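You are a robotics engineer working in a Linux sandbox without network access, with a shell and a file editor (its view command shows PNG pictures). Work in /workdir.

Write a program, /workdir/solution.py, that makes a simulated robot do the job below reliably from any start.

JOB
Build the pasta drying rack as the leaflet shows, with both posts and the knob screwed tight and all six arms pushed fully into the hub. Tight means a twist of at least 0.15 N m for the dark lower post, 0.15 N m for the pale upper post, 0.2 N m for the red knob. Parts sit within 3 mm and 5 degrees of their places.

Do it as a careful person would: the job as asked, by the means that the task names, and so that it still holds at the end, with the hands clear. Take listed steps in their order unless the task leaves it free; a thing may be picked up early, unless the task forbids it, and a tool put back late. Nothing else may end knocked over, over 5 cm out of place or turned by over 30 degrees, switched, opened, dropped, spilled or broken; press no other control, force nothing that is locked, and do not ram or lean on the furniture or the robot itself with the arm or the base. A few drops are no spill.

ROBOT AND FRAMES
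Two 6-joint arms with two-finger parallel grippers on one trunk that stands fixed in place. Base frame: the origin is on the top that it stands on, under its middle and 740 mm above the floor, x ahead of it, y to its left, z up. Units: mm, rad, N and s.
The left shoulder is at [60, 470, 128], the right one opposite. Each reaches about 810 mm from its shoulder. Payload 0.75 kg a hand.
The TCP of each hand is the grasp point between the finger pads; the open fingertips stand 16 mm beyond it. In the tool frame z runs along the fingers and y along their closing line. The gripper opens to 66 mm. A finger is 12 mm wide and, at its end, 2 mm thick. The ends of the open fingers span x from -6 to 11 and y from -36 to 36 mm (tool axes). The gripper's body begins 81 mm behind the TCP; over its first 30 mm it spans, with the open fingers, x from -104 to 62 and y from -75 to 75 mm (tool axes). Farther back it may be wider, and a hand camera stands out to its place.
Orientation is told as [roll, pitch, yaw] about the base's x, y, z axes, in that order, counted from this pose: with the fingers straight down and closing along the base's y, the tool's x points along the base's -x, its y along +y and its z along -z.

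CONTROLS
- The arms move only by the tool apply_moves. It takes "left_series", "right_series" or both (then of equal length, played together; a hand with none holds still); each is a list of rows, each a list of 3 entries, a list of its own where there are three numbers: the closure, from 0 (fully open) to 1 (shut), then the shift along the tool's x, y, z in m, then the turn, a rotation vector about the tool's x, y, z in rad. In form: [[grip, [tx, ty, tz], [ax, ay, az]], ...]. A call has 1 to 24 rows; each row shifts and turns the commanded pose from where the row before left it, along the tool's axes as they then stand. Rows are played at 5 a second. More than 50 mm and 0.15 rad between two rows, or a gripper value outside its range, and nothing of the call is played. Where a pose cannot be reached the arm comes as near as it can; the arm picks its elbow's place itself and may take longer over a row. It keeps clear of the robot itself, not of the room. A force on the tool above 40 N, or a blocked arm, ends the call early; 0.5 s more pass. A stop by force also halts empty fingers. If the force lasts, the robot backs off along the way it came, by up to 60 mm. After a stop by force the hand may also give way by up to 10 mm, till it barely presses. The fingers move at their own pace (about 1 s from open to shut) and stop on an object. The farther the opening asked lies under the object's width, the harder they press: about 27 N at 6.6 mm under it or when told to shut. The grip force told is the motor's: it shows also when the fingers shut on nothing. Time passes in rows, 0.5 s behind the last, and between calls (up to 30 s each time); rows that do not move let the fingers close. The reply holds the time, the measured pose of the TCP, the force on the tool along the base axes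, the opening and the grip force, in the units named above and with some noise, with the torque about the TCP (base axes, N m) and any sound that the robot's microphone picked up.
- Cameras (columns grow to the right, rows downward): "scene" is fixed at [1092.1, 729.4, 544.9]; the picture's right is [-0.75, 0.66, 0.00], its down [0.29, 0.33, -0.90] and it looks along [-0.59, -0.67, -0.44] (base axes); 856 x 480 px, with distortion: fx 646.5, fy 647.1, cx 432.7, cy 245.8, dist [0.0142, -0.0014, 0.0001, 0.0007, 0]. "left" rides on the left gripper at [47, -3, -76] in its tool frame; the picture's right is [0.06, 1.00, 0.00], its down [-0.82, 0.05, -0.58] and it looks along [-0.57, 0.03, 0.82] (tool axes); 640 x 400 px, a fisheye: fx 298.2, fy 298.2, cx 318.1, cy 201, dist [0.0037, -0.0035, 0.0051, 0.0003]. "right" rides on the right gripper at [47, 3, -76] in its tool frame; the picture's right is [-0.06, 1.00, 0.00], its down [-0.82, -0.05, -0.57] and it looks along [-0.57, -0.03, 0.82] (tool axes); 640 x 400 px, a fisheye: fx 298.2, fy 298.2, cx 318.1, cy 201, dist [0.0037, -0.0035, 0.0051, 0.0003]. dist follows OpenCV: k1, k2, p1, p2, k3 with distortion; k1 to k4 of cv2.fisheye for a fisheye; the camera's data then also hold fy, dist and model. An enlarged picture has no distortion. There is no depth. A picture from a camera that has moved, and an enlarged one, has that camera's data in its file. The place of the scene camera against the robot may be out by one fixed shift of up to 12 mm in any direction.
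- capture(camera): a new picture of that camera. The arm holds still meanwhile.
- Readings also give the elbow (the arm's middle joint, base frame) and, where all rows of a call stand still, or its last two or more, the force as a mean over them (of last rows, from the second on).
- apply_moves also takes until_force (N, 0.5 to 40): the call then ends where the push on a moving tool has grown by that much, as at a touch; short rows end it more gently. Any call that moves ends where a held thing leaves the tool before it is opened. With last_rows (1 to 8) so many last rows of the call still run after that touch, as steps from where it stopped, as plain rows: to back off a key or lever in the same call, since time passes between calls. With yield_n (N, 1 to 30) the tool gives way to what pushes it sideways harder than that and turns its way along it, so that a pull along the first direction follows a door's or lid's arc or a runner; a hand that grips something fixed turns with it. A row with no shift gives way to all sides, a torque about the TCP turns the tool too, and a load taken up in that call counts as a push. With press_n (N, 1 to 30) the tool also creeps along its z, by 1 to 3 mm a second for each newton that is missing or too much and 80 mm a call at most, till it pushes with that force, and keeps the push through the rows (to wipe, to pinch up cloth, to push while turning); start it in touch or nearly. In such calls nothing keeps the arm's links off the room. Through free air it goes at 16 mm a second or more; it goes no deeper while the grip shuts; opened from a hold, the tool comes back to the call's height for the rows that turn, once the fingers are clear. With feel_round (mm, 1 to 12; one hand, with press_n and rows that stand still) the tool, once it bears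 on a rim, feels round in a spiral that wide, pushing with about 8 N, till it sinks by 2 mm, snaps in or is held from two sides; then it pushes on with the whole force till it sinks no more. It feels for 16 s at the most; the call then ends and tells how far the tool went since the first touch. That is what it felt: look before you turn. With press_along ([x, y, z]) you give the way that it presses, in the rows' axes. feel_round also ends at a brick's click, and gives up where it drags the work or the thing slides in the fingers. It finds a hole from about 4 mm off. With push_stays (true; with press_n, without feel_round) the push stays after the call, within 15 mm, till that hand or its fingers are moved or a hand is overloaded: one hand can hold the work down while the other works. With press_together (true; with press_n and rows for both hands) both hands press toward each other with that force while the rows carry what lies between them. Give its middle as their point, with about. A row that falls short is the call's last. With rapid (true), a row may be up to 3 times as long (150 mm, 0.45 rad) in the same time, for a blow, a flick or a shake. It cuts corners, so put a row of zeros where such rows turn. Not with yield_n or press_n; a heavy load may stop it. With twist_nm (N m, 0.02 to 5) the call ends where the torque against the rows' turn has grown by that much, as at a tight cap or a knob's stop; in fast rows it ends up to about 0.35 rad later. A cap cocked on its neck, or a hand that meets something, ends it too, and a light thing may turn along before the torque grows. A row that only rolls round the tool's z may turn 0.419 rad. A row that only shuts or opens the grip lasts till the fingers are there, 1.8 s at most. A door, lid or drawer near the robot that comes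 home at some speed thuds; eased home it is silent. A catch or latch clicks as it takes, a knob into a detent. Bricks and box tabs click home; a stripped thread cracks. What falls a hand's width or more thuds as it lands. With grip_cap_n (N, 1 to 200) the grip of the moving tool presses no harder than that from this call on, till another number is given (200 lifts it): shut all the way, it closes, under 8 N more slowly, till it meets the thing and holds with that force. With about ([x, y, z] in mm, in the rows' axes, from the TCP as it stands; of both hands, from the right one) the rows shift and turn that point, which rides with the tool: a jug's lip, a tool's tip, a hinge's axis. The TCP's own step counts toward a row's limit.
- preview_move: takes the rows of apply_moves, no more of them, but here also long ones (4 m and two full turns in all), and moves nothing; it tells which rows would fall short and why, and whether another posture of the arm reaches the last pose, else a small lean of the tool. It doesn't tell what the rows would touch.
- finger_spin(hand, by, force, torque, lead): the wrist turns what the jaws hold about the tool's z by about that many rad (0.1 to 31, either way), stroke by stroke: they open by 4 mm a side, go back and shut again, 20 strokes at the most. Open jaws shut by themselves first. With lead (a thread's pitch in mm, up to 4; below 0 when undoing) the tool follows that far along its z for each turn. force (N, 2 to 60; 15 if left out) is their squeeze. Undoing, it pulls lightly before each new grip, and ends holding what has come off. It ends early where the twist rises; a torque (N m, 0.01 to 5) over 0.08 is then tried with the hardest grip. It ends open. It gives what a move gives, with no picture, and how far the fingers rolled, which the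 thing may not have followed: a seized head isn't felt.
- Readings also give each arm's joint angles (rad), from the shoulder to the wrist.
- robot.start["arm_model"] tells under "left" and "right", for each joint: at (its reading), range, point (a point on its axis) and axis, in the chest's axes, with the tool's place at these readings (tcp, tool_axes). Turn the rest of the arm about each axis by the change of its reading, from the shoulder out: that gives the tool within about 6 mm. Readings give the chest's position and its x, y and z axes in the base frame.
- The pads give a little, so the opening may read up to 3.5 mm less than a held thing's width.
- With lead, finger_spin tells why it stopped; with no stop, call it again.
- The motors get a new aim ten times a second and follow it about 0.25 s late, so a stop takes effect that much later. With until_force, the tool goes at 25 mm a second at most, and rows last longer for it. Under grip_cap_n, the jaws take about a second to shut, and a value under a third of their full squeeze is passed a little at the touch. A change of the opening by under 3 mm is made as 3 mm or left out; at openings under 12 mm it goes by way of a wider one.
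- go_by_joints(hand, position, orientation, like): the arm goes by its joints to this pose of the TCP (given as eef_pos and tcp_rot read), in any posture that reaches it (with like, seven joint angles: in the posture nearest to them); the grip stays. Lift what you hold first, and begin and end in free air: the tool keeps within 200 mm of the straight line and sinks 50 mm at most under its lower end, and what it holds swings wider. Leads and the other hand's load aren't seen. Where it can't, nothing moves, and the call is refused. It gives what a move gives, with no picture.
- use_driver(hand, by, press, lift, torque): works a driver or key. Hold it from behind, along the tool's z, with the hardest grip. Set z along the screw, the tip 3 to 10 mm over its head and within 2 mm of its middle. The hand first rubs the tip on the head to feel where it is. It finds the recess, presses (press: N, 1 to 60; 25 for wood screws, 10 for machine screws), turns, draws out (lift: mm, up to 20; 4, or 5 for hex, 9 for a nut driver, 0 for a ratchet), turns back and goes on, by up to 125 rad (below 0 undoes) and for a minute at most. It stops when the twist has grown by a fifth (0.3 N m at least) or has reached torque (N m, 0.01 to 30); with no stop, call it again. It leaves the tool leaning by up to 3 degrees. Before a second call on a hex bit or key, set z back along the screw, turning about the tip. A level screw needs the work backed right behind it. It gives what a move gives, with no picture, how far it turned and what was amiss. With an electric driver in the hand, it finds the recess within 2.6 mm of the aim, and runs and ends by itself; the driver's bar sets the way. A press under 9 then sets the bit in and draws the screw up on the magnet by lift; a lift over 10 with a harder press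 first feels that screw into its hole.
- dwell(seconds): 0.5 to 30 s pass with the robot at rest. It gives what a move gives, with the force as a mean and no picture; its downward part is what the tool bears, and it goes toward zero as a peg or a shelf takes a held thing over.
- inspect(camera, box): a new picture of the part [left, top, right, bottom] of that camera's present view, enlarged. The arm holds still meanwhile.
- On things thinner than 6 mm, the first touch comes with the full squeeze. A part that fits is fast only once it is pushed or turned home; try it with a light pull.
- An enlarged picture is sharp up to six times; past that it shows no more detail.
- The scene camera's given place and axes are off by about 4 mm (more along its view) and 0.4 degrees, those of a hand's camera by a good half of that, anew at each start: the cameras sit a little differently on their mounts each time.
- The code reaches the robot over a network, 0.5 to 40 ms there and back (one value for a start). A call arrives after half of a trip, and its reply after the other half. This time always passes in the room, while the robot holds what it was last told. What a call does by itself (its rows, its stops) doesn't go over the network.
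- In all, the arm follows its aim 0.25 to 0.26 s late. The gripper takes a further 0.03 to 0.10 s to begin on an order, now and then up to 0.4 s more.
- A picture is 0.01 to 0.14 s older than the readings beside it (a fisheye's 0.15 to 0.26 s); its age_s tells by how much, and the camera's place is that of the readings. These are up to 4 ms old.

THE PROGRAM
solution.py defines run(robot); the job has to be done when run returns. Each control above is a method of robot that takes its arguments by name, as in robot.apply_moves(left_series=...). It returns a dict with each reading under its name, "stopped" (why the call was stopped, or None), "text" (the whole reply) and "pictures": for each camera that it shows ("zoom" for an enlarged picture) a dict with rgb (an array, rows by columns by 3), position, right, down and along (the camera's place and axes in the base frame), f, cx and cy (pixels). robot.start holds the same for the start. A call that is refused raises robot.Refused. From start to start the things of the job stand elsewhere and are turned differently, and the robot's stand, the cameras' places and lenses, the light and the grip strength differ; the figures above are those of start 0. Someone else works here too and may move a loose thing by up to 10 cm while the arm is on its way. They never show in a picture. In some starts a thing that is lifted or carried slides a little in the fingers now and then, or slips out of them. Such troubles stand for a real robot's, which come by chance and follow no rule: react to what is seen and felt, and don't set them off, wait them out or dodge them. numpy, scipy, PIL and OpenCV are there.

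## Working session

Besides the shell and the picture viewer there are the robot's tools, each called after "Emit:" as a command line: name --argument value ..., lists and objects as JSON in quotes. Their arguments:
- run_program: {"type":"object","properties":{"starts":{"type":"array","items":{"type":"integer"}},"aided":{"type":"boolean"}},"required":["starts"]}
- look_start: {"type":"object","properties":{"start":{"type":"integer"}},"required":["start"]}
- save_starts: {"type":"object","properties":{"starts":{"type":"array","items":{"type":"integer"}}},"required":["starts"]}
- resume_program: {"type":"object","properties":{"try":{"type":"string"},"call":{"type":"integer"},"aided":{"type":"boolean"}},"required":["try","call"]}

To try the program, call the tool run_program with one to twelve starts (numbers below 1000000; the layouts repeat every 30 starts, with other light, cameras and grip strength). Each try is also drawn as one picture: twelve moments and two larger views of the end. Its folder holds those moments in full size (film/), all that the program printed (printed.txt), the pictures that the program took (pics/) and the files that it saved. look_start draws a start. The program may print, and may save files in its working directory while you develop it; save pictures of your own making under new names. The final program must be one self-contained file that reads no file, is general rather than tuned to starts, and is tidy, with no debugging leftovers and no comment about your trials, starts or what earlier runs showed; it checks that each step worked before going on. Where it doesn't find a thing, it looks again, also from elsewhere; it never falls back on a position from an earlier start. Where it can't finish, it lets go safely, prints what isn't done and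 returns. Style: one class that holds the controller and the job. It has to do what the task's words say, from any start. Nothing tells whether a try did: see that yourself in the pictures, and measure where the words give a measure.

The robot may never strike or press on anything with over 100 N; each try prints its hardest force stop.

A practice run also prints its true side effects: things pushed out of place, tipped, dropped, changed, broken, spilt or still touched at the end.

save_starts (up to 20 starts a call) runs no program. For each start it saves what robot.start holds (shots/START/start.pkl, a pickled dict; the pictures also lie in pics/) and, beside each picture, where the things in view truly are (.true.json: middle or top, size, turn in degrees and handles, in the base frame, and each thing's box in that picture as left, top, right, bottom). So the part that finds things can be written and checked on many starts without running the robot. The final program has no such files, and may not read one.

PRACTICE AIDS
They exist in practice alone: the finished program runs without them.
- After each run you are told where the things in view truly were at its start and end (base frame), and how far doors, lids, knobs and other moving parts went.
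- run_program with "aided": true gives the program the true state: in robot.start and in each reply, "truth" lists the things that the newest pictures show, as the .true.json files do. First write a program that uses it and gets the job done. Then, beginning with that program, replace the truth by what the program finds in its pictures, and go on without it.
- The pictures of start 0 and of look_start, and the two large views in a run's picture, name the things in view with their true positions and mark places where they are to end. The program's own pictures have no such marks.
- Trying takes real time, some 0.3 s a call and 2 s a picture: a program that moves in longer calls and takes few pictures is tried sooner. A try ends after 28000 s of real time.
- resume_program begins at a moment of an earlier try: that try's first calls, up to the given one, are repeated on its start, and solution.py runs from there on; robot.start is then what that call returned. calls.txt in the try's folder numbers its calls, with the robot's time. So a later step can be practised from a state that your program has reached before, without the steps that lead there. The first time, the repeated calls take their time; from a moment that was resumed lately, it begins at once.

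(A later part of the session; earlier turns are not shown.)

```bash
cd /workdir; cat src/q_spokes.py
```

```text
    # ------------------------------------------------------------ the wooden arms

    def hole_way(self, hole):
        return self.hub.at[:3, :3] @ HOLES[hole]

    def spoke_pose(self, hole, depth, roll=0.0, end=1):
        """The pose of a wooden arm with one end or the other so deep in a hole. Without roll, its upper side is up."""
        way = HOLES[hole]
        return self.hub.at @ pose(way * (HUB_FLAT + 70 - depth) + EZ * HOLE_Z, turn(way * roll) @ frame(way * end, EZ))

    def tool_for(self, arm, depth, more_roll=0.0):
        """The tool pose at which the held wooden arm is so deep in the hole that the hand works on. Once its end is
        inside, the hand keeps its usual slant and lets it pivot between the pads."""
        hold = pivoted(arm.load.links[-1].at, INWARD) if arm.inside else arm.load.links[-1].at
        return self.spoke_pose(arm.hole, depth, arm.roll + more_roll, np.sign(hold[0, 2])) @ inv(hold)

    def tip_in_hole(self, dowel, hole):
        """A wooden arm's inner end against the mouth of a hole: to the side, upward and inward."""
        ends = apply(inv(self.hub.at) @ dowel.at, [70 * EZ, -70 * EZ]) - HOLES[hole] * HUB_FLAT - EZ * HOLE_Z
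        return ends[np.argmin(ends @ HOLES[hole])] @ np.column_stack([np.cross(EZ, HOLES[hole]), EZ, -HOLES[hole]])

    def depth_in(self, dowel, hole):
        """How deep a wooden arm sits in a hole; below zero if it is not in it."""
        side, up, depth = self.tip_in_hole(dowel, hole)
        return depth if np.hypot(side, up) < 3.5 and depth < HOLE_DEPTH + 6 else min(depth, -1.0)

    def depth_held(self, arm):
        return self.tip_in_hole(arm.load, arm.hole)[2] if arm.inside else self.depth_in(arm.load, arm.hole)

    def on_spoke(self, hole, reach):
        """The point of a wooden arm's axis that lies so far from the hub's, and its way from there to the hole's axis."""
        dowel, way, centre = self.spokes[hole], self.hole_way(hole), apply(self.hub.at, EZ * HOLE_Z)
        point = apply(dowel.at, EZ * (reach - (dowel.at[:3, 3] - centre) @ way) / (dowel.at[:3, 2] @ way))
        return point, centre + way * reach - point

    def outer_end(self, hole):
        dowel = self.spokes[hole]
        return apply(dowel.at, 70 * EZ * np.sign(dowel.at[:3, 2] @ self.hole_way(hole)))

    def seek_spoke(self, hole, views):
        """Tries a wooden arm in all the ways that it can sit in its hole, and leaves it in the one that fits best."""
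        dowel, way = self.spokes[hole], HOLES[hole]
        own, pivot = dowel.links[-1], way * (HUB_FLAT - 6) + EZ * HOLE_Z
        low, high = np.array([3, -11, -11]), np.array([HOLE_DEPTH + 1.5, 11, 11])

        def seated(tried):
            axes = frame(np.column_stack([np.full(len(tried), 125), tried[:, 1:]]) @ [way, np.cross(EZ, way), EZ], EZ)
            return axes, pivot + axes[..., 2] * (76 - tried[:, :1])

        chance, tried, before = np.random.default_rng(0), np.array([[HOLE_DEPTH, 0, 0]]), own.at[:3, 3]
        for reach, count in ((1.6, 3000), (0.8, 800), (0.4, 500), (0.2, 300), (0, 0)):
            axes, origins = seated(tried)
            reset(own, pose(origins[0], axes[0]))
            self.place_parts()
            if not count:
                break
            fresh = chance.uniform(low, high, (count, 3)) if len(tried) == 1 else tried[np.arange(count) % len(tried)]
            tried = np.clip(np.vstack([tried, fresh + chance.normal(0, reach, (count, 3)) * [2, 1, 1]]), low, high)
            axes, origins = seated(tried)
            outlines = (visible_outline(view, dowel, self.parts, 8.0) for view in views)
            score = sum((agreement(seen, self.hub.at[:3, :3] @ axes, apply(self.hub.at, origins), reach)
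                         for seen in outlines if seen), -0.004 * ((origins - before) ** 2).sum(1))
            tried = tried[np.argsort(-score)[:int(25 * reach)]]
        blur(own, (0.15, 0.15, 0.5), (0.2, 0.2, 0), frame(way, EZ), pivot)

    def look_at_hub(self, arms, shift=1.5):
        """Measures the hub, and the wooden arms that these hands hold or have left in their holes; tells whether all
        were seen."""
        holders, holes = [arm for arm in arms if arm.load], [arm.hole for arm in arms if arm.hole in self.spokes]
        loads, spokes = [arm.load for arm in holders], [self.spokes[hole] for hole in holes]
        for doubt in (shift, 4 * shift + 4):
            blur(self.foot.links[0], (doubt, doubt, 0.2), (0.1, 0.1, 0))
            blur(self.hub.links[-1], 0.02, (0, 0, doubt))
            for arm in holders:
                hold, along = arm.load.links[-1], 0.15 if doubt == shift and self.depth_held(arm) > 0 else doubt
                if arm.inside:
                    mouth = apply(inv(arm.joints.at) @ self.hub.at, HOLES[arm.hole] * (HUB_FLAT - 3) + EZ * HOLE_Z)
                    hold.at = pivoted(hold.at, mouth - pinched(hold.at))
                blur(hold, (along, 0.1, 0.4 * doubt), (0.2, doubt / (1 + arm.inside), 0.3), about=np.zeros(3))
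            window = middle(self.hub) + np.array([[x, y, z] for x in (-45, 45) for y in (-45, 45) for z in (-25, 25)])
            wide = np.vstack([window] + [apply(b.at, skin("arm")) for b in loads + spokes])
            ends = np.array([self.outer_end(hole) + EZ * z for hole in holes for z in (-14, 14)]).reshape(-1, 3)
            views = [self.picture(arm.camera, np.vstack([window, apply(arm.joints.at, [0, 0, 10]),
                                                         ends[norm(ends - arm.joints.at[:3, 3], axis=1) < 110]])) for arm in arms]
            views = [view for view in views + [self.picture(self.scene, wide, 10.0)] if view]
            seen = self.look([self.pale, self.hub, self.knob] + loads, views)
            for arm in holders if self.hub in seen else ():
                arm.inside = bool(self.depth_held(arm) > ENTERED)
            if all(b in seen for b in [self.hub] + loads):
                for hole in holes:
                    self.seek_spoke(hole, views)
                seen = self.look(spokes, views)
                if all(b in seen and (borne_out(b, 0.3) or confirmed(b, 0.85, 100)) for b in spokes):
                    return True
        return False

    def watch_hub(self, arms, shift=1.5):
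        if not self.look_at_hub(arms, shift):
            raise RuntimeError("the hub or a wooden arm at it is not seen where it should be")

    def watch_loads(self, *arms):
        seen = self.look_at_hub(arms)
        if not all(self.holds(arm) for arm in arms):
            raise RuntimeError("a wooden arm slipped out of the fingers")
        if not seen and not (all(self.look_at_load(arm) for arm in arms) and self.look_at_hub(arms)):
            raise RuntimeError("the hub or the wooden arm before it is not seen")

    def is_filled(self, arm):
        """Looks whether a wooden arm that is out of the hands is in a hand's hole; if not, it counts as lost."""
        hole = arm.hole
        dowel = self.spokes.get(hole) or next((b for b in self.dowels if not self.knows(b)), None)
        if dowel is None:
            return False
        depth = self.depth_in(dowel, hole) if hole in self.spokes else 0
        self.forget(dowel)
        reset(dowel.links[0], inv(self.hub.at) @ self.spoke_pose(hole, depth if depth > 2 else 10))
        dowel.links, self.spokes[hole] = self.hub.links + dowel.links, dowel
        self.remember(dowel)
        self.reach_for(arm)
        if not self.look_at_hub([arm], 2.5):
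            self.forget(self.spokes.pop(hole))
        return hole in self.spokes

    def nearest_dowel(self, arm):
        """The loose wooden arm that a hand takes next, a lost one first, and how far away it is."""
        loose = [b for b in self.dowels if b not in self.spokes.values() and b is not arm.other.load]
        return min(((b, norm(middle(b) - arm.shoulder) * self.knows(b)) for b in loose), key=lambda pair: pair[1])

    def fetch_dowel(self, arm):
        """Picks a wooden arm up so that it can be offered to the hand's hole with as little roll as may be."""
        choices = [np.array([self.spoke_pose(arm.hole, 14, rad(roll), end) for roll in rolls for end in (1, -1)])
                   for rolls in ((0,), (-6, 6), range(0, 360, 10))]
        self.fetch(self.nearest_dowel(arm)[0], choices, self.hole_way(arm.hole) * 40, [arm])
        self.park(arm)

    def regrip(self, arm):
        """Takes hold of the wooden arm that sits in the hand's hole."""
        self.go_round_spoke(arm)
        self.set_fingers(arm, 0.0)
        self.attach(arm, self.spokes.pop(arm.hole))
        arm.inside, arm.roll = True, 0.0
        self.watch_loads(arm)

    def free_rolls(self, arm, depths, opening):
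        """What it costs to hold the wooden arm at its hole, rolled on by each of ROLLS."""
        tools = np.array([[self.tool_for(arm, depth, roll) for roll in ROLLS] for depth in depths])
        q, costs = joints_for(arm, tools)
        usable = np.isfinite(costs.max(0)) & (tools[0, :, 2, 2] < -0.42)
        if usable.any():
            usable[usable] = self.clearances(arm, q[-1, usable], opening) > 2
        return np.where(usable, costs.max(0), np.inf)

    def present(self, arm):
        """Brings the held wooden arm before its hole, if it can with the side up that was up before."""
        arm.roll = 0.0
        costs = self.free_rolls(arm, (-22, 14), 34) + np.minimum((ROLLS / rad(4)) ** 2, 12)
        if not np.isfinite(costs).any():
            self.lay_aside(arm)
            raise RuntimeError("a wooden arm cannot be brought to its hole as it is held")
        arm.roll = ROLLS[costs.argmin()]
        self.travel(arm, self.solved(arm, self.tool_for(arm, -22)), 12.0)

    def try_depth(self, arm, depth, wiggle=0.0):
        """Moves the held wooden arm gently toward a depth in its hole, and wiggles it there by so many mm; returns the
        depth that it has then."""
        tool, way = self.tool_for(arm, depth), self.hole_way(arm.hole)
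        circle = [shifted(tool, turn(way * angle) @ EZ * wiggle) for angle in rad(np.arange(0, 361, 45)) if wiggle]
        self.glide([(arm, self.line(arm, tool) + list(self.solved(arm, np.array(circle + [tool]))))], 2.5, False)
        self.watch_loads(arm)
        say('try', arm.name, arm.hole, depth, 'wiggle', wiggle, 'roll %.0f' % np.degrees(arm.roll), self.tip_in_hole(arm.load, arm.hole), self.hub.at[:3, 3])
        return self.depth_held(arm)

    def enter(self, arm):
        """Lines the held wooden arm up with its hole and works its end past the mouth."""
        for _ in range(4):
            self.watch_loads(arm)
            for depth in (-6, -3) if self.depth_held(arm) < 0 else ():
                hold = arm.load.links[-1].at
                self.slide(arm, self.tool_for(arm, depth), 6.0, 1.0, apply(hold, -70 * EZ * np.sign(hold[0, 2])))
                self.watch_loads(arm)
            if any(self.try_depth(arm, 5.5, wiggle) > ENTERED for wiggle in (0, 0.9, 1.6)) or self.try_depth(arm, -4) > 1.5:
                return
        raise RuntimeError("a wooden arm does not go into its hole")

    def twist(self, arm):
        """Rolls the held wooden arm a step farther in its hole, if need be with a new and deeper grip."""
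        free = np.roll(np.isfinite(self.free_rolls(arm, (8, 14), 30)), len(ROLLS) // 2)
        ahead, behind = (np.argmin(side) * (ROLLS[1] - ROLLS[0]) for side in (free[:0:-1], free[1:])[::int(arm.side)])
        if ahead < TWIST_STEP:
            behind, hold = min(behind, 2 * TWIST_STEP), arm.load.links[-1]
            self.try_depth(arm, 15)
            depth = self.depth_held(arm)
            self.set_fingers(arm, 26)
            hold.at = shifted(hold.at, EZ * (PINCH - pinched(hold.at)))
            for step in np.linspace(0, behind, 4):
                self.slide(arm, self.tool_for(arm, depth, arm.side * step), 8.0)
            arm.roll, ahead = arm.roll + arm.side * behind, ahead + behind
            self.settle(arm, self.tool_for(arm, depth), 1.2)
            self.set_fingers(arm, 0.0)
            self.watch_loads(arm)
        arm.roll -= arm.side * min(ahead, TWIST_STEP)
        self.lower(arm, self.tool_for(arm, 14), 6.0)

    def holds_fast(self, arm):
        """Pulls lightly on the held wooden arm, till it slides in its hole or the hub leans after it."""
        depth, rest = self.depth_held(arm), self.hub.at[:3, 3]
        for pull in (6, 8, 10):
            if self.try_depth(arm, depth - pull) < depth - 2.3:
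                return False
            if self.hole_way(arm.hole) @ (self.hub.at[:3, 3] - rest) > 3:
                break
        return True

    def squeeze(self):
        """The hands push their wooden arms into the hub against each other, about as hard as the grip allows."""
        tools = [self.tool_for(arm, 10) for arm in self.arms]
        for force in (5, 8, 10, 10, 6, 2):
            if self.exert([(arm, tool, -self.hole_way(arm.hole) * force) for arm, tool in zip(self.arms, tools)]):
                break
        self.glide([(arm, [arm.q]) for arm in self.arms])
        self.watch_loads(*self.arms)
        say('squeezed', [self.tip_in_hole(a.load, a.hole).round(1) for a in self.arms], self.hub.at[:3, 3], 'rolls', np.degrees([a.roll for a in self.arms]))

    def wedge_pair(self):
        """Gets both held wooden arms to stick in their holes. One that does not stall where its hole gets tight is
        tried with a pull, and twisted as long as it is loose."""
        untried = list(self.arms)
        for _ in range(20):
            self.squeeze()
            doubted = [arm for arm in untried if not 5.5 < self.depth_held(arm) < 12]
            if not doubted:
                return
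            for arm in doubted:
                if self.holds_fast(arm):
                    untried.remove(arm)
                elif arm.inside:
                    self.twist(arm)
                else:
                    self.enter(arm)
        raise RuntimeError("a wooden arm finds no hold in its hole")

    def leave_in_hole(self, arm):
        self.spokes[arm.hole] = arm.load
        self.release(arm, 34, self.hub)
        self.back_off(arm, 35)

    def press_inward(self, most):
        """The hands push toward each other along the holes' axis, harder whenever they stall, till they read so many
        newtons, and at the end less again. A hand that drives the other one back eases off, so the rack stays put."""
        def push(forces):
            return self.exert([(arm, shifted(tool, offset), -self.hole_way(arm.hole) * force)
                               for arm, tool, offset, force in zip(self.arms, tools, offsets, forces)])

        def from_axis():
            misses = np.array([apply(tool, PUSHER) - apply(arm.joints.at, PUSHER) for arm, tool in zip(self.arms, tools)])
            return misses @ self.hole_way(self.left.hole) * [1, -1], misses - np.outer(misses @ way, way)

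        tools, way = [self.tools_along(arm.hole, 150, PUSHER)[arm.sway] for arm in self.arms], self.hole_way(self.left.hole)
        start, gone, farthest, offsets = from_axis()[0], np.zeros(2), np.zeros(2), np.zeros((2, 3))
        level, caps, strokes = 6, np.full(2, float(PUSH)), self.short_of_home()
        for _ in range(36):
            forces = np.minimum(level - np.clip(0.6 * (farthest - gone - 1), 0, 5)[::-1], caps)
            stopped, (along, across) = push(forces), from_axis()
            gone, advance = along - start, (along - start - gone).sum()
            farthest, offsets = np.maximum(farthest, gone), np.clip(offsets + 0.6 * across, -10, 10)
            say('push', forces, gone, strokes, [round(float(norm(a.force))) for a in self.arms], 'across', across.round(1).tolist(), 'off', norm(offsets, axis=1))
            if stopped or (farthest - gone).max() > 14 or (gone - strokes).max() > 22 or level >= caps.max() and advance < 0.4:
                break
            if max(norm(arm.force) for arm in self.arms) > most:
                caps = np.minimum(caps, level + np.array([9 * (norm(arm.force) <= most) for arm in self.arms]))
            level += 2.5 * (advance < 1.2)
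        for share in (0.7, 0.4, 0.15) if not stopped else ():
            offsets *= share
            push(forces * share)
        self.glide([(arm, [arm.q]) for arm in self.arms])

    def tools_along(self, hole, reach, contact):
        """Tool poses, leaning away from the hub and rolled in steps, with a point of the hand on a hole's axis."""
        axes = turn(EY * rad(20)) @ DOWN @ turn(EZ * np.pi)
        on_axis = self.hub.at @ pose(HOLES[hole] * reach + EZ * HOLE_Z, frame(EZ, HOLES[hole]))
        return np.array([on_axis @ pose(r=turn(EX * rad(roll)) @ axes) @ pose(-np.array(contact)) for roll in LEANS])

    def free_lean(self, arm, tools):
        """Of rows of tool poses, one row for each of LEANS, the easiest that begins clear of everything; or None."""
        costs = joints_for(arm, tools)[1].max(1) + (LEANS / 50) ** 2
        return self.free_goal(arm, tools[:, 0], costs, 34, [self.spokes[arm.hole]])

    def choose_lean(self, arm, tools):
        arm.sway, arm.asked = self.free_lean(arm, tools), 34
        if arm.sway is None:
            raise RuntimeError(f"the {arm.name} hand does not get to a wooden arm")

    def pusher_pose(self, arm, gap):
        on_axis = self.tools_along(arm.hole, 0, PUSHER)[arm.sway]
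        return shifted(on_axis, self.outer_end(arm.hole) + self.hole_way(arm.hole) * gap - apply(on_axis, PUSHER))

    def short_of_home(self):
        return np.array([HOLE_DEPTH - self.depth_in(self.spokes[arm.hole], arm.hole) for arm in self.arms])

    def push_ends(self, most):
        """Presses two opposite wooden arms into the hub, with the sides of the shut fingers on their ends."""
        for arm in self.arms:
            self.choose_lean(arm, np.stack([self.tools_along(arm.hole, reach, PUSHER) for reach in (186, 140)], 1))
            self.travel(arm, self.solved(arm, self.pusher_pose(arm, 22)), 10.0)
        self.watch_hub(self.arms, 2.5)
        say('left in', watch(self))
        for arm in self.arms:
            arm.asked = 0.0
            self.slide(arm, self.pusher_pose(arm, 2), 6.0, 1.2, PUSHER)
        self.press_inward(most)
        self.glide([(arm, self.line(arm, shifted(arm.joints.at, self.hole_way(arm.hole) * 16))) for arm in self.arms], 5.0)
        for arm in self.arms:
            self.set_fingers(arm, 34)
        self.watch_hub(self.arms, 4.0)
        say('pushed', watch(self))

    def drive_home(self):
        """Pushes a pair of wooden arms till both are seen to be fully in, or nearly so and going no deeper."""
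        for most in (31, 33, 35, 37, 37):
            before = self.short_of_home()
            self.push_ends(most)
            short = self.short_of_home()
            if short.max() < 0.9 or short.max() < 1.6 and (before - short).max() < 0.5:
                return
        raise RuntimeError("a wooden arm has not gone all the way into the hub")

    def face_rack(self):
        """Measures the rack anew; returns the hole that faces the left hand best."""
        self.locate(self.foot)
        self.watch_hub([], 4.0)
        return max(range(6), key=lambda hole: self.hole_way(hole) @ heading(FACING))

    def fit_pair(self):
        """Puts a wooden arm into each hand's hole and pushes both home. The hand with the longer way fetches first, as
        it may need the other one's help."""
        self.face_rack()
        empty = [arm for arm in self.arms if not arm.load and not self.is_filled(arm)]
        if not all(self.knows(dowel) for dowel in self.dowels):
            self.take_stock()
        for arm in sorted(empty, key=lambda arm: -self.nearest_dowel(arm)[1]):
            self.fetch_dowel(arm)
        for arm in self.right, self.left:
            if not arm.load:
                self.regrip(arm)
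            elif not arm.inside:
                self.present(arm)
                self.enter(arm)
        self.wedge_pair()
        for arm in self.arms:
            self.leave_in_hole(arm)
        self.drive_home()

    def pinch_ways(self, hole, angle):
        """For each of LEANS, the tool poses that grip a wooden arm and turn the rack by the angle, and the one before."""
        turns = np.array([turned(np.eye(4), -EZ * a, self.hub.at[:3, 3]) for a in np.linspace(0, 1.07 * angle, 8)])
        pinches = pose(-self.on_spoke(hole, PINCH_REACH)[1]) @ self.tools_along(hole, PINCH_REACH, PINCH)[:, None]
        return np.hstack([turns @ pinches, backed(pinches, 30)])

    def reach_for(self, arm, angle=0.0):
        """Takes a hand to the wooden arm in its hole, ready to grip it and turn the rack by the angle."""
        ways = self.pinch_ways(arm.hole, angle)
        self.choose_lean(arm, ways)
        self.travel(arm, self.solved(arm, ways[arm.sway, -1]), 10.0)

    def go_round_spoke(self, arm, angle=0.0):
        """Puts the open fingers round the wooden arm in the hand's hole."""
        self.reach_for(arm, angle)
        self.watch_hub([arm])
        self.slide(arm, self.pinch_ways(arm.hole, 0.0)[arm.sway, 0], 8.0, 1.2)

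    def turn_rack(self, angle):
        """Turns the rack clockwise, the way that tightens it, by the two opposite wooden arms that the hands grip."""
        centre, before = apply(self.hub.at, EZ * HOLE_Z), [arm.joints.at[:3, 3] for arm in self.arms]
        turns = np.array([turned(np.eye(4), -EZ * a, centre) for a in np.linspace(0, angle, 20)[1:]])
        self.glide([(arm, list(self.solved(arm, turns @ arm.joints.at))) for arm in self.arms], 12.0, False, KEEP_IN, centre)
        after = [arm.joints.at[:3, 3] for arm in self.arms]
        own, base = self.hub.links[-1], self.foot.links[0]
        own.at = own.at @ pose(r=turn(EZ * wrap(azimuth(after[0] - after[1]) - azimuth(before[0] - before[1]))))
        base.at = shifted(base.at, (np.mean(after, 0) - np.mean(before, 0)) * [1, 1, 0])
        self.place_parts()

    def straighten(self, last):
        """Grips the two wooden arms and sets them true to their holes. But for the last pair, it first turns the rack
        by them toward where the next two holes face the hands; tells whether they are as near there as they get."""
        self.look_at_hub([])
        wanted = wrap(azimuth(self.hole_way((self.left.hole + 1) % 6)) - FACING)
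        angle = wanted = wanted * (not last and wanted > rad(12))
        while angle > rad(10) and any(self.free_lean(arm, self.pinch_ways(arm.hole, angle)) is None for arm in self.arms):
            angle *= 0.85
        for arm in self.arms:
            self.go_round_spoke(arm, angle)
        for arm in self.arms:
            self.set_fingers(arm, 0.0)
        if angle:
            self.turn_rack(angle)
        for attempt in range(6):
            self.watch_hub(self.arms, 1.5 if attempt else 4.0)
            say('straighten', watch(self))
            misses = [(arm, self.on_spoke(arm.hole, PINCH_REACH)[1]) for arm in self.arms]
            moves = [(arm, self.line(arm, shifted(arm.joints.at, miss))) for arm, miss in misses if norm(miss) > 1.2]
            if not moves:
                break
            self.glide(moves, 2.5, True, KEEP_IN, apply(self.hub.at, EZ * HOLE_Z))
        for arm in self.arms:
            self.set_fingers(arm, 34)
        for arm in self.arms:
            self.back_off(arm, 32)
        self.watch_hub(self.arms)
        say('let go', watch(self))
        self.park_both()
        return wanted - angle < rad(25) or angle <= rad(10)

    def finish_pair(self, last):
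        """Straightens a pair of wooden arms, and pushes again on those that this has loosened."""
        for _ in range(6):
            turned_enough = self.straighten(last)
            bend = max(norm(self.on_spoke(arm.hole, 80)[1]) for arm in self.arms)
            if self.short_of_home().max() > 1.6 or bend > 2.6:
                self.drive_home()
            elif bend < 1.8 and turned_enough:
                return
        raise RuntimeError("a wooden arm does not stand straight")

    def add_pair(self, last):
        self.persist(self.fit_pair, tries=5)
        say(checkpoint(self, 'pair%d' % len(self.spokes)))
        self.persist(self.finish_pair, last, tries=3)
```

```bash
cd /workdir; cat src/a_head.py src/k_robot.py src/r_job.py
```

```text
"""Builds the pasta drying rack with two soft arms, guided by fitting the parts' outlines to camera pictures."""
from types import SimpleNamespace as Record

import cv2
import numpy as np
from scipy.spatial import ConvexHull, cKDTree
from scipy.spatial.transform import Rotation

EX, EY, EZ = np.eye(3)
DOWN = np.diag([-1.0, 1.0, -1.0])
rad = np.radians
norm = np.linalg.norm


# ---------------------------------------------------------------- poses (4 x 4 matrices, mm)

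def unit(v):
    return v / (norm(v, axis=-1, keepdims=True) + 1e-12)


def turn(v):
    """Rotation matrix of a rotation vector."""
    angle = float(np.sqrt(v[0] * v[0] + v[1] * v[1] + v[2] * v[2]))
    if angle < 1e-12:
        return np.eye(3)
    k = np.array([[0, -v[2], v[1]], [v[2], 0, -v[0]], [-v[1], v[0], 0]]) / angle
    return np.eye(3) + np.sin(angle) * k + (1 - np.cos(angle)) * k @ k


def rotvec(r):
    return Rotation.from_matrix(r[:3, :3]).as_rotvec()


def pose(p=(0, 0, 0), r=None):
    t = np.eye(4)
    t[:3, 3] = p
    if r is not None:
        t[:3, :3] = r
    return t


def inv(t):
    return pose(-t[:3, :3].T @ t[:3, 3], t[:3, :3].T)


def apply(t, points):
    return np.asarray(points, float) @ t[:3, :3].T + t[:3, 3]


def shifted(t, d):
    return pose(t[:3, 3] + d, t[:3, :3])


def turned(t, v, about):
    """The pose t turned by the rotation vector v about a point, all in the base frame."""
    r = turn(v)
    return pose(r @ (t[:3, 3] - about) + about, r @ t[:3, :3])


def swing(a, b):
    """The shortest rotation vector that takes direction a to direction b."""
    axis = np.cross(a, b)
    return unit(axis) * np.arctan2(norm(axis), np.dot(a, b))


def frame(z, x):
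    """Axes with the given z and an x as near as possible to the given one."""
    z = unit(np.asarray(z, float))
    y = unit(np.cross(z, x))
    return np.stack([np.cross(y, z), y, z], -1)


def heading(angle):
    return np.array([np.cos(angle), np.sin(angle), 0.0])


def azimuth(v):
    return float(np.arctan2(v[1], v[0]))


def wrap(angle, period=2 * np.pi):
    return (angle + period / 2) % period - period / 2


def blend(a, b, s):
    return pose(a[:3, 3] + s * (b[:3, 3] - a[:3, 3]), a[:3, :3] @ turn(s * rotvec(a[:3, :3].T @ b[:3, :3])))


# ---------------------------------------------------------------- the controller and the job

FULL_OPENING = 66.0
FRICTION_BAND, SAG = rad([0.1, 0.95, 0.35, 0.1, 0.22, 0.1]), rad([0, -1.0, -0.2, 0, -0.1, 0])
STIFFNESS = np.array([155, 190, 190, 75, 90, 30]) * 1000.0
MISHAPS = (RuntimeError, ValueError)


class RackBuilder:
    """A step that cannot be done raises RuntimeError with the reason."""

    def __init__(self, robot):
        self.robot, self.belief = robot, make_belief()
        self.parts, self.fixtures, self.spokes, self.rise = [], [], {}, 0.0
        self.arms = self.left, self.right = [make_arm(name, robot.start) for name in ("left", "right")]
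        for arm, other in zip(self.arms, self.arms[::-1]):
            arm.other, arm.load, arm.asked, arm.sent = other, None, FULL_OPENING, FULL_OPENING
            arm.lead, arm.hole, arm.inside, arm.roll, arm.sway = SAG.copy(), None, False, 0.0, None
            arm.joints = link(np.eye(4), self.belief, arm)
            self.belief.covariance[arm.joints.index, arm.joints.index] = np.diag(np.r_[JOINT_ERROR, JOINT_WANDER] ** 2)
        self.note_readings(robot.start)
        self.scene = self.make_camera("scene", [], np.eye(4), 9.0, 0.4)
        for arm in self.arms:
            arm.aim, arm.last_seen = arm.q.copy(), arm.q.copy()
            arm.camera = self.make_camera(arm.name, [arm.joints], arm.read, 2.5, 0.25)
        things = [part(kind, link(np.eye(4), self.belief))
                  for kind in ["foot", "dark", "pale", "hub", "knob", "leaflet"] + ["tray"] * 2 + ["arm"] * 6]
        self.foot, self.dark, self.pale, self.hub, self.knob, self.leaflet = things[:6]
        self.trays, self.dowels, self.rack = things[6:8], things[8:], [self.foot]

    # ------------------------------------------------------------ talking to the robot

    def call(self, name, **arguments):
        try:
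            reply = getattr(self.robot, name)(**arguments)
        except self.robot.Refused as refusal:
            raise RuntimeError(f"the robot refused a step ({refusal})") from refusal
        if "left_eef_pos" in reply:
            self.note_readings(reply)
        return reply

    def note_readings(self, reply):
        """The joint angles are told coarsely, so they are refined from the told pose of the tool."""
        for arm in self.arms:
            axes = Rotation.from_euler("xyz", reply[arm.name + "_tcp_rot"]).as_matrix() @ DOWN
            arm.read = pose(reply[arm.name + "_eef_pos"], axes)
            q = np.array(reply[arm.name + "_joint angles"])[JOINTS] * arm.sign
            slope, coarse = jacobian(arm, q), forward(arm, q)
            weight = np.r_[np.full(3, 1 / 0.15), np.full(3, 1 / 0.0006)]
            miss = np.r_[arm.read[:3, 3] - coarse[:3, 3], rotvec(axes @ coarse[:3, :3].T)]
            rows = slope * weight[:, None]
            arm.q = q + np.linalg.solve(rows.T @ rows + np.eye(6) / 0.0005 ** 2, rows.T @ (miss * weight))
            arm.force = np.array(reply.get(arm.name + "_mean force", reply[arm.name + "_ft_force"]))
            arm.torque = np.array(reply[arm.name + "_torque"])
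            arm.opening, arm.squeeze = reply[arm.name + "_opening"], reply[arm.name + "_grasp_force"]
            place_tool(arm.joints)
        self.place_parts()

    def place_parts(self):
        for body in self.parts + self.fixtures:
            body.at = chained(body.links)

    def play(self, paths):
        """Plays a row for each set of joint aims in paths, a list of (arm, aims), once the fingers have the opening
        asked of them; returns why it stopped, or None."""
        if any(arm.asked != arm.sent and np.any(path[0] != arm.aim) for arm, path in paths):
            paths = [(arm, [arm.aim, *path]) for arm, path in paths]
        count = max(len(path) for _, path in paths)
        paths = [(arm, list(path) + [path[-1]] * (count - len(path))) for arm, path in paths]
        for first in range(0, count, 24):
            series = {}
            for arm, path in paths:
                rows, before = [], forward(arm, arm.aim)
                for q in path[first:first + 24]:
                    after = forward(arm, q)
                    step = inv(before) @ after
                    rows.append([1 - arm.asked / FULL_OPENING, (step[:3, 3] / 1000).tolist(), rotvec(step).tolist()])
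                    before, arm.aim = after, np.array(q)
                series[arm.name + "_series"], arm.sent = rows, arm.asked
            reply = self.call("apply_moves", **series)
            if reply["stopped"]:
                for arm in self.arms:
                    arm.aim = arm.q.copy()
                return reply["stopped"]
            for arm, _ in paths:
                if np.abs(arm.aim - arm.q).max() > 0.2 or f"{arm.name} hand out of reach" in reply["text"]:
                    self.take_bearings(arm)
                    return "the arm did not follow its aim"
        return None

    def set_fingers(self, arm, opening):
        arm.asked = float(np.clip(opening, 0, FULL_OPENING))
        self.play([(arm, [arm.aim])])

    def take_bearings(self, arm):
        """Gives the arm an absolute aim, since rows only count from the last one."""
        aim = arm.q + arm.lead
        tool = forward(arm, aim)
        self.call("go_by_joints", hand=arm.name, position=tool[:3, 3].tolist(),
                  orientation=Rotation.from_matrix(tool[:3, :3] @ DOWN).as_euler("xyz").tolist(),
                  like=np.insert(aim * arm.sign, 2, 0.0).tolist())
        arm.aim = aim

    # ------------------------------------------------------------ moving soft joints exactly

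    @staticmethod
    def paced(arm, q, waypoints, stride):
        """Joint angles from q through the waypoints, at most stride mm apart and within a row's turn."""
        rows = []
        for goal in waypoints:
            tools = [forward(arm, q + (goal - q) * s) for s in np.linspace(0, 1, 5)]
            shift = max(norm(b[:3, 3] - a[:3, 3]) for a, b in zip(tools, tools[1:])) * 4
            angle = max(norm(rotvec(inv(a) @ b)) for a, b in zip(tools, tools[1:])) * 4
            n = int(max(1, np.ceil(shift / stride), np.ceil(angle / min(0.144, stride / 100))))
            rows += [q + (goal - q) * (i + 1) / n for i in range(n)]
            q = goal
        return rows

    def glide(self, moves, stride=30.0, learn=True, press=0.0, toward=(0, 0, 0)):
        """Takes the readings through waypoints, given as a list of (arm, waypoints), pressing toward a point with so
        many newtons. Each joint's aim leads it by its friction, and by an offset learnt from where it comes to rest."""
        paths, lessons = [], []
        for arm, waypoints in moves:
            aims, q, way = [], arm.q, np.zeros(6)
            for goal in self.paced(arm, q, waypoints, stride):
                q, step = goal, goal - q
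                way = np.where(np.abs(step) > 2e-4, np.sign(step), way)
                push = press * unit(toward - true_pose(arm, q)[:3, 3]) @ jacobian(arm, q)[:3] if press else 0
                aims.append(q + arm.lead + way * FRICTION_BAND + push / STIFFNESS)
            aims[-1:] = [aims[-1] - step * left for left in (0.5, 0.2, 0.05, 0, 0)]
            paths.append((arm, self.paced(arm, arm.aim, aims + [q + arm.lead + 0.3 * way * FRICTION_BAND], 45.0)))
            lessons.append((arm, q, np.abs(way) * np.where(np.abs(q - arm.q) > 0.05, 0.6, 0.45)))
        stopped = self.play(paths)
        for arm, goal, gain in lessons if learn and not stopped else ():
            arm.lead = arm.lead + gain * np.clip(goal - arm.q, -0.02, 0.02)
        return stopped

    def settle(self, arm, tool, within=0.9, point=(0, 0, 0)):
        """Corrects the arm till a point of the tool lies within so many mm of its goal, with the tool about true.
        As each joint that moves adds some scatter, only those that matter are moved."""
        marks = point + np.array([np.zeros(3), -50 * EZ, 30 * EX])
        goal = self.solved(arm, tool)
        for attempt in range(8):
            misses = apply(tool, marks) - apply(arm.joints.at, marks)
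            miss = max(norm(misses[0]), 1.4 * norm(misses[1:] - misses[0], axis=1).max())
            if miss < within or attempt == 7:
                return miss
            slope = jacobian(arm, arm.q)
            slope[:3] += np.cross(slope[3:].T, arm.joints.at[:3, :3] @ point).T
            slope[3:] *= 70
            wanted, best = slope @ (goal - arm.q), None
            for chosen in (np.flatnonzero([mask >> j & 1 for j in range(6)]) for mask in range(1, 64)):
                step = np.zeros(6)
                step[chosen] = np.linalg.lstsq(slope[:, chosen], wanted, rcond=None)[0]
                cost = norm(slope @ step - wanted) ** 2 + 0.04 * len(chosen) + (norm(arm.q + step - goal) / 0.02) ** 2
                best = (cost, step) if best is None or cost < best[0] else best
            if self.glide([(arm, [arm.q + best[1]])], 10.0):
                raise RuntimeError(f"the {arm.name} arm was stopped")

    @staticmethod
    def solved(arm, tool):
        q, cost = joints_for(arm, tool)
        if not np.isfinite(cost).all():
            raise RuntimeError(f"the {arm.name} arm cannot reach its goal")
        return q

    def line(self, arm, tool):
        """Joint waypoints that take the tool to a pose, as straight as its reach allows."""
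        start = arm.joints.at
        count = int(norm(tool[:3, 3] - start[:3, 3]) / 8 + norm(rotvec(inv(start) @ tool)) / 0.08) + 1
        way, costs = joints_for(arm, np.array([blend(start, tool, (i + 1) / count) for i in range(count)]))
        return [*way[np.isfinite(costs)][:-1], self.solved(arm, tool)]

    def relax(self, arm):
        """Lets the arm stop pressing on what it touches."""
        self.glide([(arm, [arm.q])])

    def exert(self, efforts):
        """Each arm, given as (arm, tool, force), keeps to the line through a tool pose and pushes along it."""
        paths = []
        for arm, tool, force in efforts:
            way = unit(force)
            goal, cost = joints_for(arm, shifted(tool, way * (way @ (arm.joints.at - tool)[:3, 3])))
            goal = goal if np.isfinite(cost) else arm.q
            slope = jacobian(arm, goal)
            onward = np.clip(np.linalg.solve(slope, np.r_[way, 0, 0, 0]) / 0.0005, -1, 1)
            aim = goal + arm.lead + onward * FRICTION_BAND + force @ slope[:3] / STIFFNESS
            paths.append((arm, list(np.linspace(arm.aim, aim, 4)[1:]) + [aim] * 2))
        return self.play(paths)

    def slide(self, arm, tool, stride=10.0, within=None, point=(0, 0, 0)):
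        if self.glide([(arm, self.line(arm, tool))], stride):
            raise RuntimeError(f"the {arm.name} arm was stopped")
        if within:
            self.settle(arm, tool, within, point)

    def back_off(self, arm, length):
        """Draws the open hand back along its fingers, and toward its shoulder if its reach demands that."""
        inward = unit(arm.shoulder - arm.joints.at[:3, 3]) * [1, 1, 0]
        inward -= arm.joints.at[:3, 1] * (inward @ arm.joints.at[:3, 1])
        tools = np.array([shifted(backed(arm.joints.at, length * share), inward * aside)
                          for share in (1, 0.7, 0.4) for aside in (0, 4, 8, 12)])
        self.slide(arm, tools[np.isfinite(joints_for(arm, tools)[1]).argmax()], 8.0)

    # ------------------------------------------------------------ keeping clear of things

    def clearances(self, arm, postures, opening=None, load=None, without=(), beside=None):
        """For each posture the least room (mm) that the arm and its load, given as (kind, hold), have. The other arm
        counts as it stands, or in all the postures given as beside."""
        clouds, margins = zip(*(arm_points(arm, q, arm.opening if opening is None else opening) for q in postures))
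        points, margin = np.array(clouds), margins[0]
        if load is not None:
            carried = apply(load[1], skin(load[0]))
            points = np.concatenate([points, [apply(true_pose(arm, q), carried) for q in postures]], axis=1)
            margin = np.r_[margin, np.zeros(len(carried))]
        room = points[..., 2].copy()
        for body in self.parts + self.fixtures:
            if body is not arm.load and body not in without:
                near = norm(points - middle(body), axis=-1) < bound(body.kind) + 90
                room[near] = np.minimum(room[near], distance(body, points[near]))
        others, other_margins = zip(*(arm_points(arm.other, q, arm.other.opening if beside is None else 54)
                                      for q in ([arm.other.q] if beside is None else beside)))
        others, other_margin = np.vstack(others), np.concatenate(other_margins)
        for radius in np.unique(other_margin):
            room = np.minimum(room, cKDTree(others[other_margin == radius]).query(points, distance_upper_bound=110)[0] - radius - 3)
        return (room - margin).min(1)

    @staticmethod
    def raised(arm, q, height, inward=0.0):
        """The posture with the tool that much higher, and drawn in as far as the arm's reach demands; or q itself."""
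        _, wrist, tool = skeleton(arm, q)
        for step in np.arange(inward, norm((wrist - arm.shoulder)[:2]) - 150, 15) if height else ():
            higher, spare = inverse(arm, shifted(tool, EZ * height - heading(q[0]) * step))
            if spare > 6:
                higher[3::2] = q[3::2] + wrap(higher[3::2] - q[3::2])
                return np.clip(higher, arm.limits[:, 0] + 0.06, arm.limits[:, 1] - 0.06)
        return q

    def way_out(self, arm, q, opening, load, room):
        """Postures from q straight back along the fingers or up, as far as that leads into freer air."""
        tool, best = true_pose(arm, q), (-np.inf, [q])
        for way in (-tool[:3, 2], unit(EZ - tool[:3, 2]), EZ)[::-1 if load else 1]:
            postures, costs = joints_for(arm, np.array([shifted(tool, way * length) for length in range(12, 121, 12)]))
            postures = [q, *postures[np.isfinite(np.cumsum(costs)) & (np.abs(postures - q).max(1) < 1.0)]]
            gaps = self.clearances(arm, postures, opening, load)
            gaps = np.minimum(gaps, room)[:np.argmin(np.r_[gaps > min(gaps[0], 4) - 1, False])]
            if gaps.max() > best[0]:
                best = (gaps.max(), postures[:gaps.argmax() + 1])
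            if best[0] == room:
                break
        return best[1]

    def route(self, arm, goal, room=16.0):
        """Joint waypoints to the goal that keep clear of everything, or None."""
        load = arm.load and (arm.load.kind, arm.load.links[-1].at)
        opening = arm.opening if load else arm.asked
        out, back = (self.way_out(arm, q, opening, load, room) for q in (arm.q, goal))
        start, end = out[-1], back[-1]
        at_ends, places = self.clearances(arm, [start, end], opening, load), [forward(arm, q)[:3, 3] for q in (start, end)]

        def advance(q, waypoints, slack=1.5):
            """The last free posture on the way from q through the waypoints, and whether that is the way's end."""
            postures = self.paced(arm, q, waypoints, 14.0)
            for some in (postures[first:first + 8] for first in range(0, len(postures), 8)):
                gone = norm(np.array([forward(arm, p)[:3, 3] for p in some])[:, None] - places, axis=2)
                needed = np.minimum(room, (at_ends + 0.1 * gone).min(1)) - slack
                free = self.clearances(arm, some, opening, load) > np.maximum(needed, min(at_ends.min() - 1.5, 5))
                if not free.all():
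                    return [q, *some][free.argmin()], False
                q = some[-1]
            return q, True

        lifts = [(0, 0), (40, 0), (90, 0), (160, 0), (60, 90), (230, 40), (150, 150)]
        for first, last in sorted(((a, b) for a in lifts for b in lifts), key=lambda pair: sum(pair[0]) + sum(pair[1])):
            way = [self.raised(arm, start, *first), self.raised(arm, end, *last), end]
            way = [q for q, before in zip(way, [start] + way) if np.abs(q - before).max() > 1e-5] or [end]
            if advance(start, way)[1]:
                break
        else:
            way = self.explore(arm, start, end, lambda q, target: advance(q, [target], 7.0))
        return way and out[1:] + way + back[-2::-1]

    def explore(self, arm, start, end, advance):
        """Joint waypoints to the end, from two trees of random steps that grow toward each other; or None."""
        low = np.maximum(arm.limits[:, 0] + 0.06, [-1.6, -4, arm.lean + 0.35, -4, 0.25, -4])
        high = np.minimum(arm.limits[:, 1] - 0.06, [1.6, 4, 4, 4, 4, 4])
        trees, chance = ([[start]], [[end]]), np.random.default_rng(int(1e5 * norm(arm.q)))

        def grow(tree, target):
            way = min(tree, key=lambda branch: norm((branch[-1] - target) * [3, 3, 2, 1, 1, 0.6]))
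            q, arrived = advance(way[-1], target)
            tree += [way + [q]] if q is not way[-1] else []
            return way + [q], arrived

        for count in range(1500):
            own, other = trees[::1 if count % 2 else -1]
            near = own[chance.integers(len(own))][-1]
            near = near + (self.home(arm) - near) * chance.random() ** 3
            target = np.clip(near + chance.normal(0, chance.choice([0.05, 0.15, 0.4]), 6), low, high)
            if (skeleton(arm, target)[1] - arm.shoulder) @ heading(target[0]) < 150:
                continue
            branch = grow(own, target)[0]
            second, met = grow(other, branch[-1])
            if met:
                rest, way = (branch + second[-2::-1])[::1 if count % 2 else -1], [start]
                while len(rest) > 1:
                    rest = rest[next((i for i in range(len(rest) - 1, 1, -1) if advance(rest[0], rest[i])[1]), 1):]
                    way.append(rest[0])
                return way[1:]
        return None

    def travel(self, arm, goal, room=16.0):
        way = self.route(arm, goal, room)
        if way is None:
            raise RuntimeError(f"the {arm.name} arm finds no free way")
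        if self.glide([(arm, way)], 25.0 if arm.load else 36.0):
            raise RuntimeError(f"the {arm.name} arm was stopped on its way")

    @staticmethod
    def home(arm):
        return inverse(arm, pose([290, 520 * arm.side, 250], turn(-EY * rad(10)) @ DOWN))[0]

    def park(self, arm):
        if np.abs(arm.q - self.home(arm)).max() > 0.08 and not arm.inside:
            self.travel(arm, self.home(arm))

    def park_both(self):
        for arm in self.arms:
            self.park(arm)

    # ------------------------------------------------------------ the job

    def withdraw(self, let_go):
        """After a mishap: notes what has slipped out of the hands, and takes them out of the way. They keep what they
        hold, and stay with a wooden arm that is in its hole, unless they are to let go."""
        for arm in self.arms:
            self.call("dwell", seconds=0.5)
            if arm.load and not self.holds(arm):
                body = arm.load
                self.release(arm, 30)
                self.forget(body)
            elif arm.load in self.dowels and not arm.inside and norm(self.tip_in_hole(arm.load, arm.hole)) < 15:
                self.lower(arm, shifted(arm.joints.at, self.hole_way(arm.hole) * 15), 5.0)
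                self.look_at_hub([arm], 2.5)
            elif not arm.load and arm.asked < 1 and arm.opening > 5:
                self.set_fingers(arm, arm.opening + 20)
            if arm.inside and let_go:
                self.relax(arm)
                self.leave_in_hole(arm)
        self.park_both()
        for arm in (arm for arm in self.arms if arm.load and let_go):
            self.lay_aside(arm)

    def persist(self, step, *arguments, tries=6):
        """Does a step, and begins it anew after a mishap, every other time with empty hands."""
        for attempt in range(tries):
            try:
                if attempt:
                    self.withdraw(attempt % 2 == 0)
                return step(*arguments)
            except MISHAPS as trouble:
                say('TROUBLE', step.__name__, trouble, traceback.format_exc()[-900:] if attempt < 2 else '')
                if attempt == tries - 1:
                    raise

    def steps(self):
        """Does the leaflet's steps one by one, and yields after each."""
        self.survey()
        self.persist(self.place_foot)
        for body in (self.dark, self.pale, self.hub, self.knob):
            self.persist(self.add_to_rack, body)
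            self.rise += self.height_over_seat(body)
            say('DONE', body.kind, self.rise, tt(self, body.kind), checkpoint(self, body.kind))
            yield
        first = self.persist(self.face_rack)
        for pair in range(3):
            self.left.hole, self.right.hole = (first + pair) % 6, (first + pair + 3) % 6
            say('PAIR', self.left.hole, np.degrees(azimuth(self.hole_way(self.left.hole))), *yaws(self))
            self.persist(self.add_pair, pair == 2, tries=2)
            say('PAIR DONE', pair, dow(self))
            yield

    def build(self):
        undone = ["the dark post", "the pale post", "the hub", "the knob", "arms 1 and 2", "arms 3 and 4", "arms 5 and 6"]
        try:
            for _ in self.steps():
                undone.pop(0)
            print("The drying rack is built.")
        except MISHAPS as trouble:
            print(f"Stopped, as {trouble}. Not fitted: {', '.join(undone)}.")
            try:
                self.withdraw(True)
            except MISHAPS as trouble:
                print(f"The hands are not clear, as {trouble}.")
```

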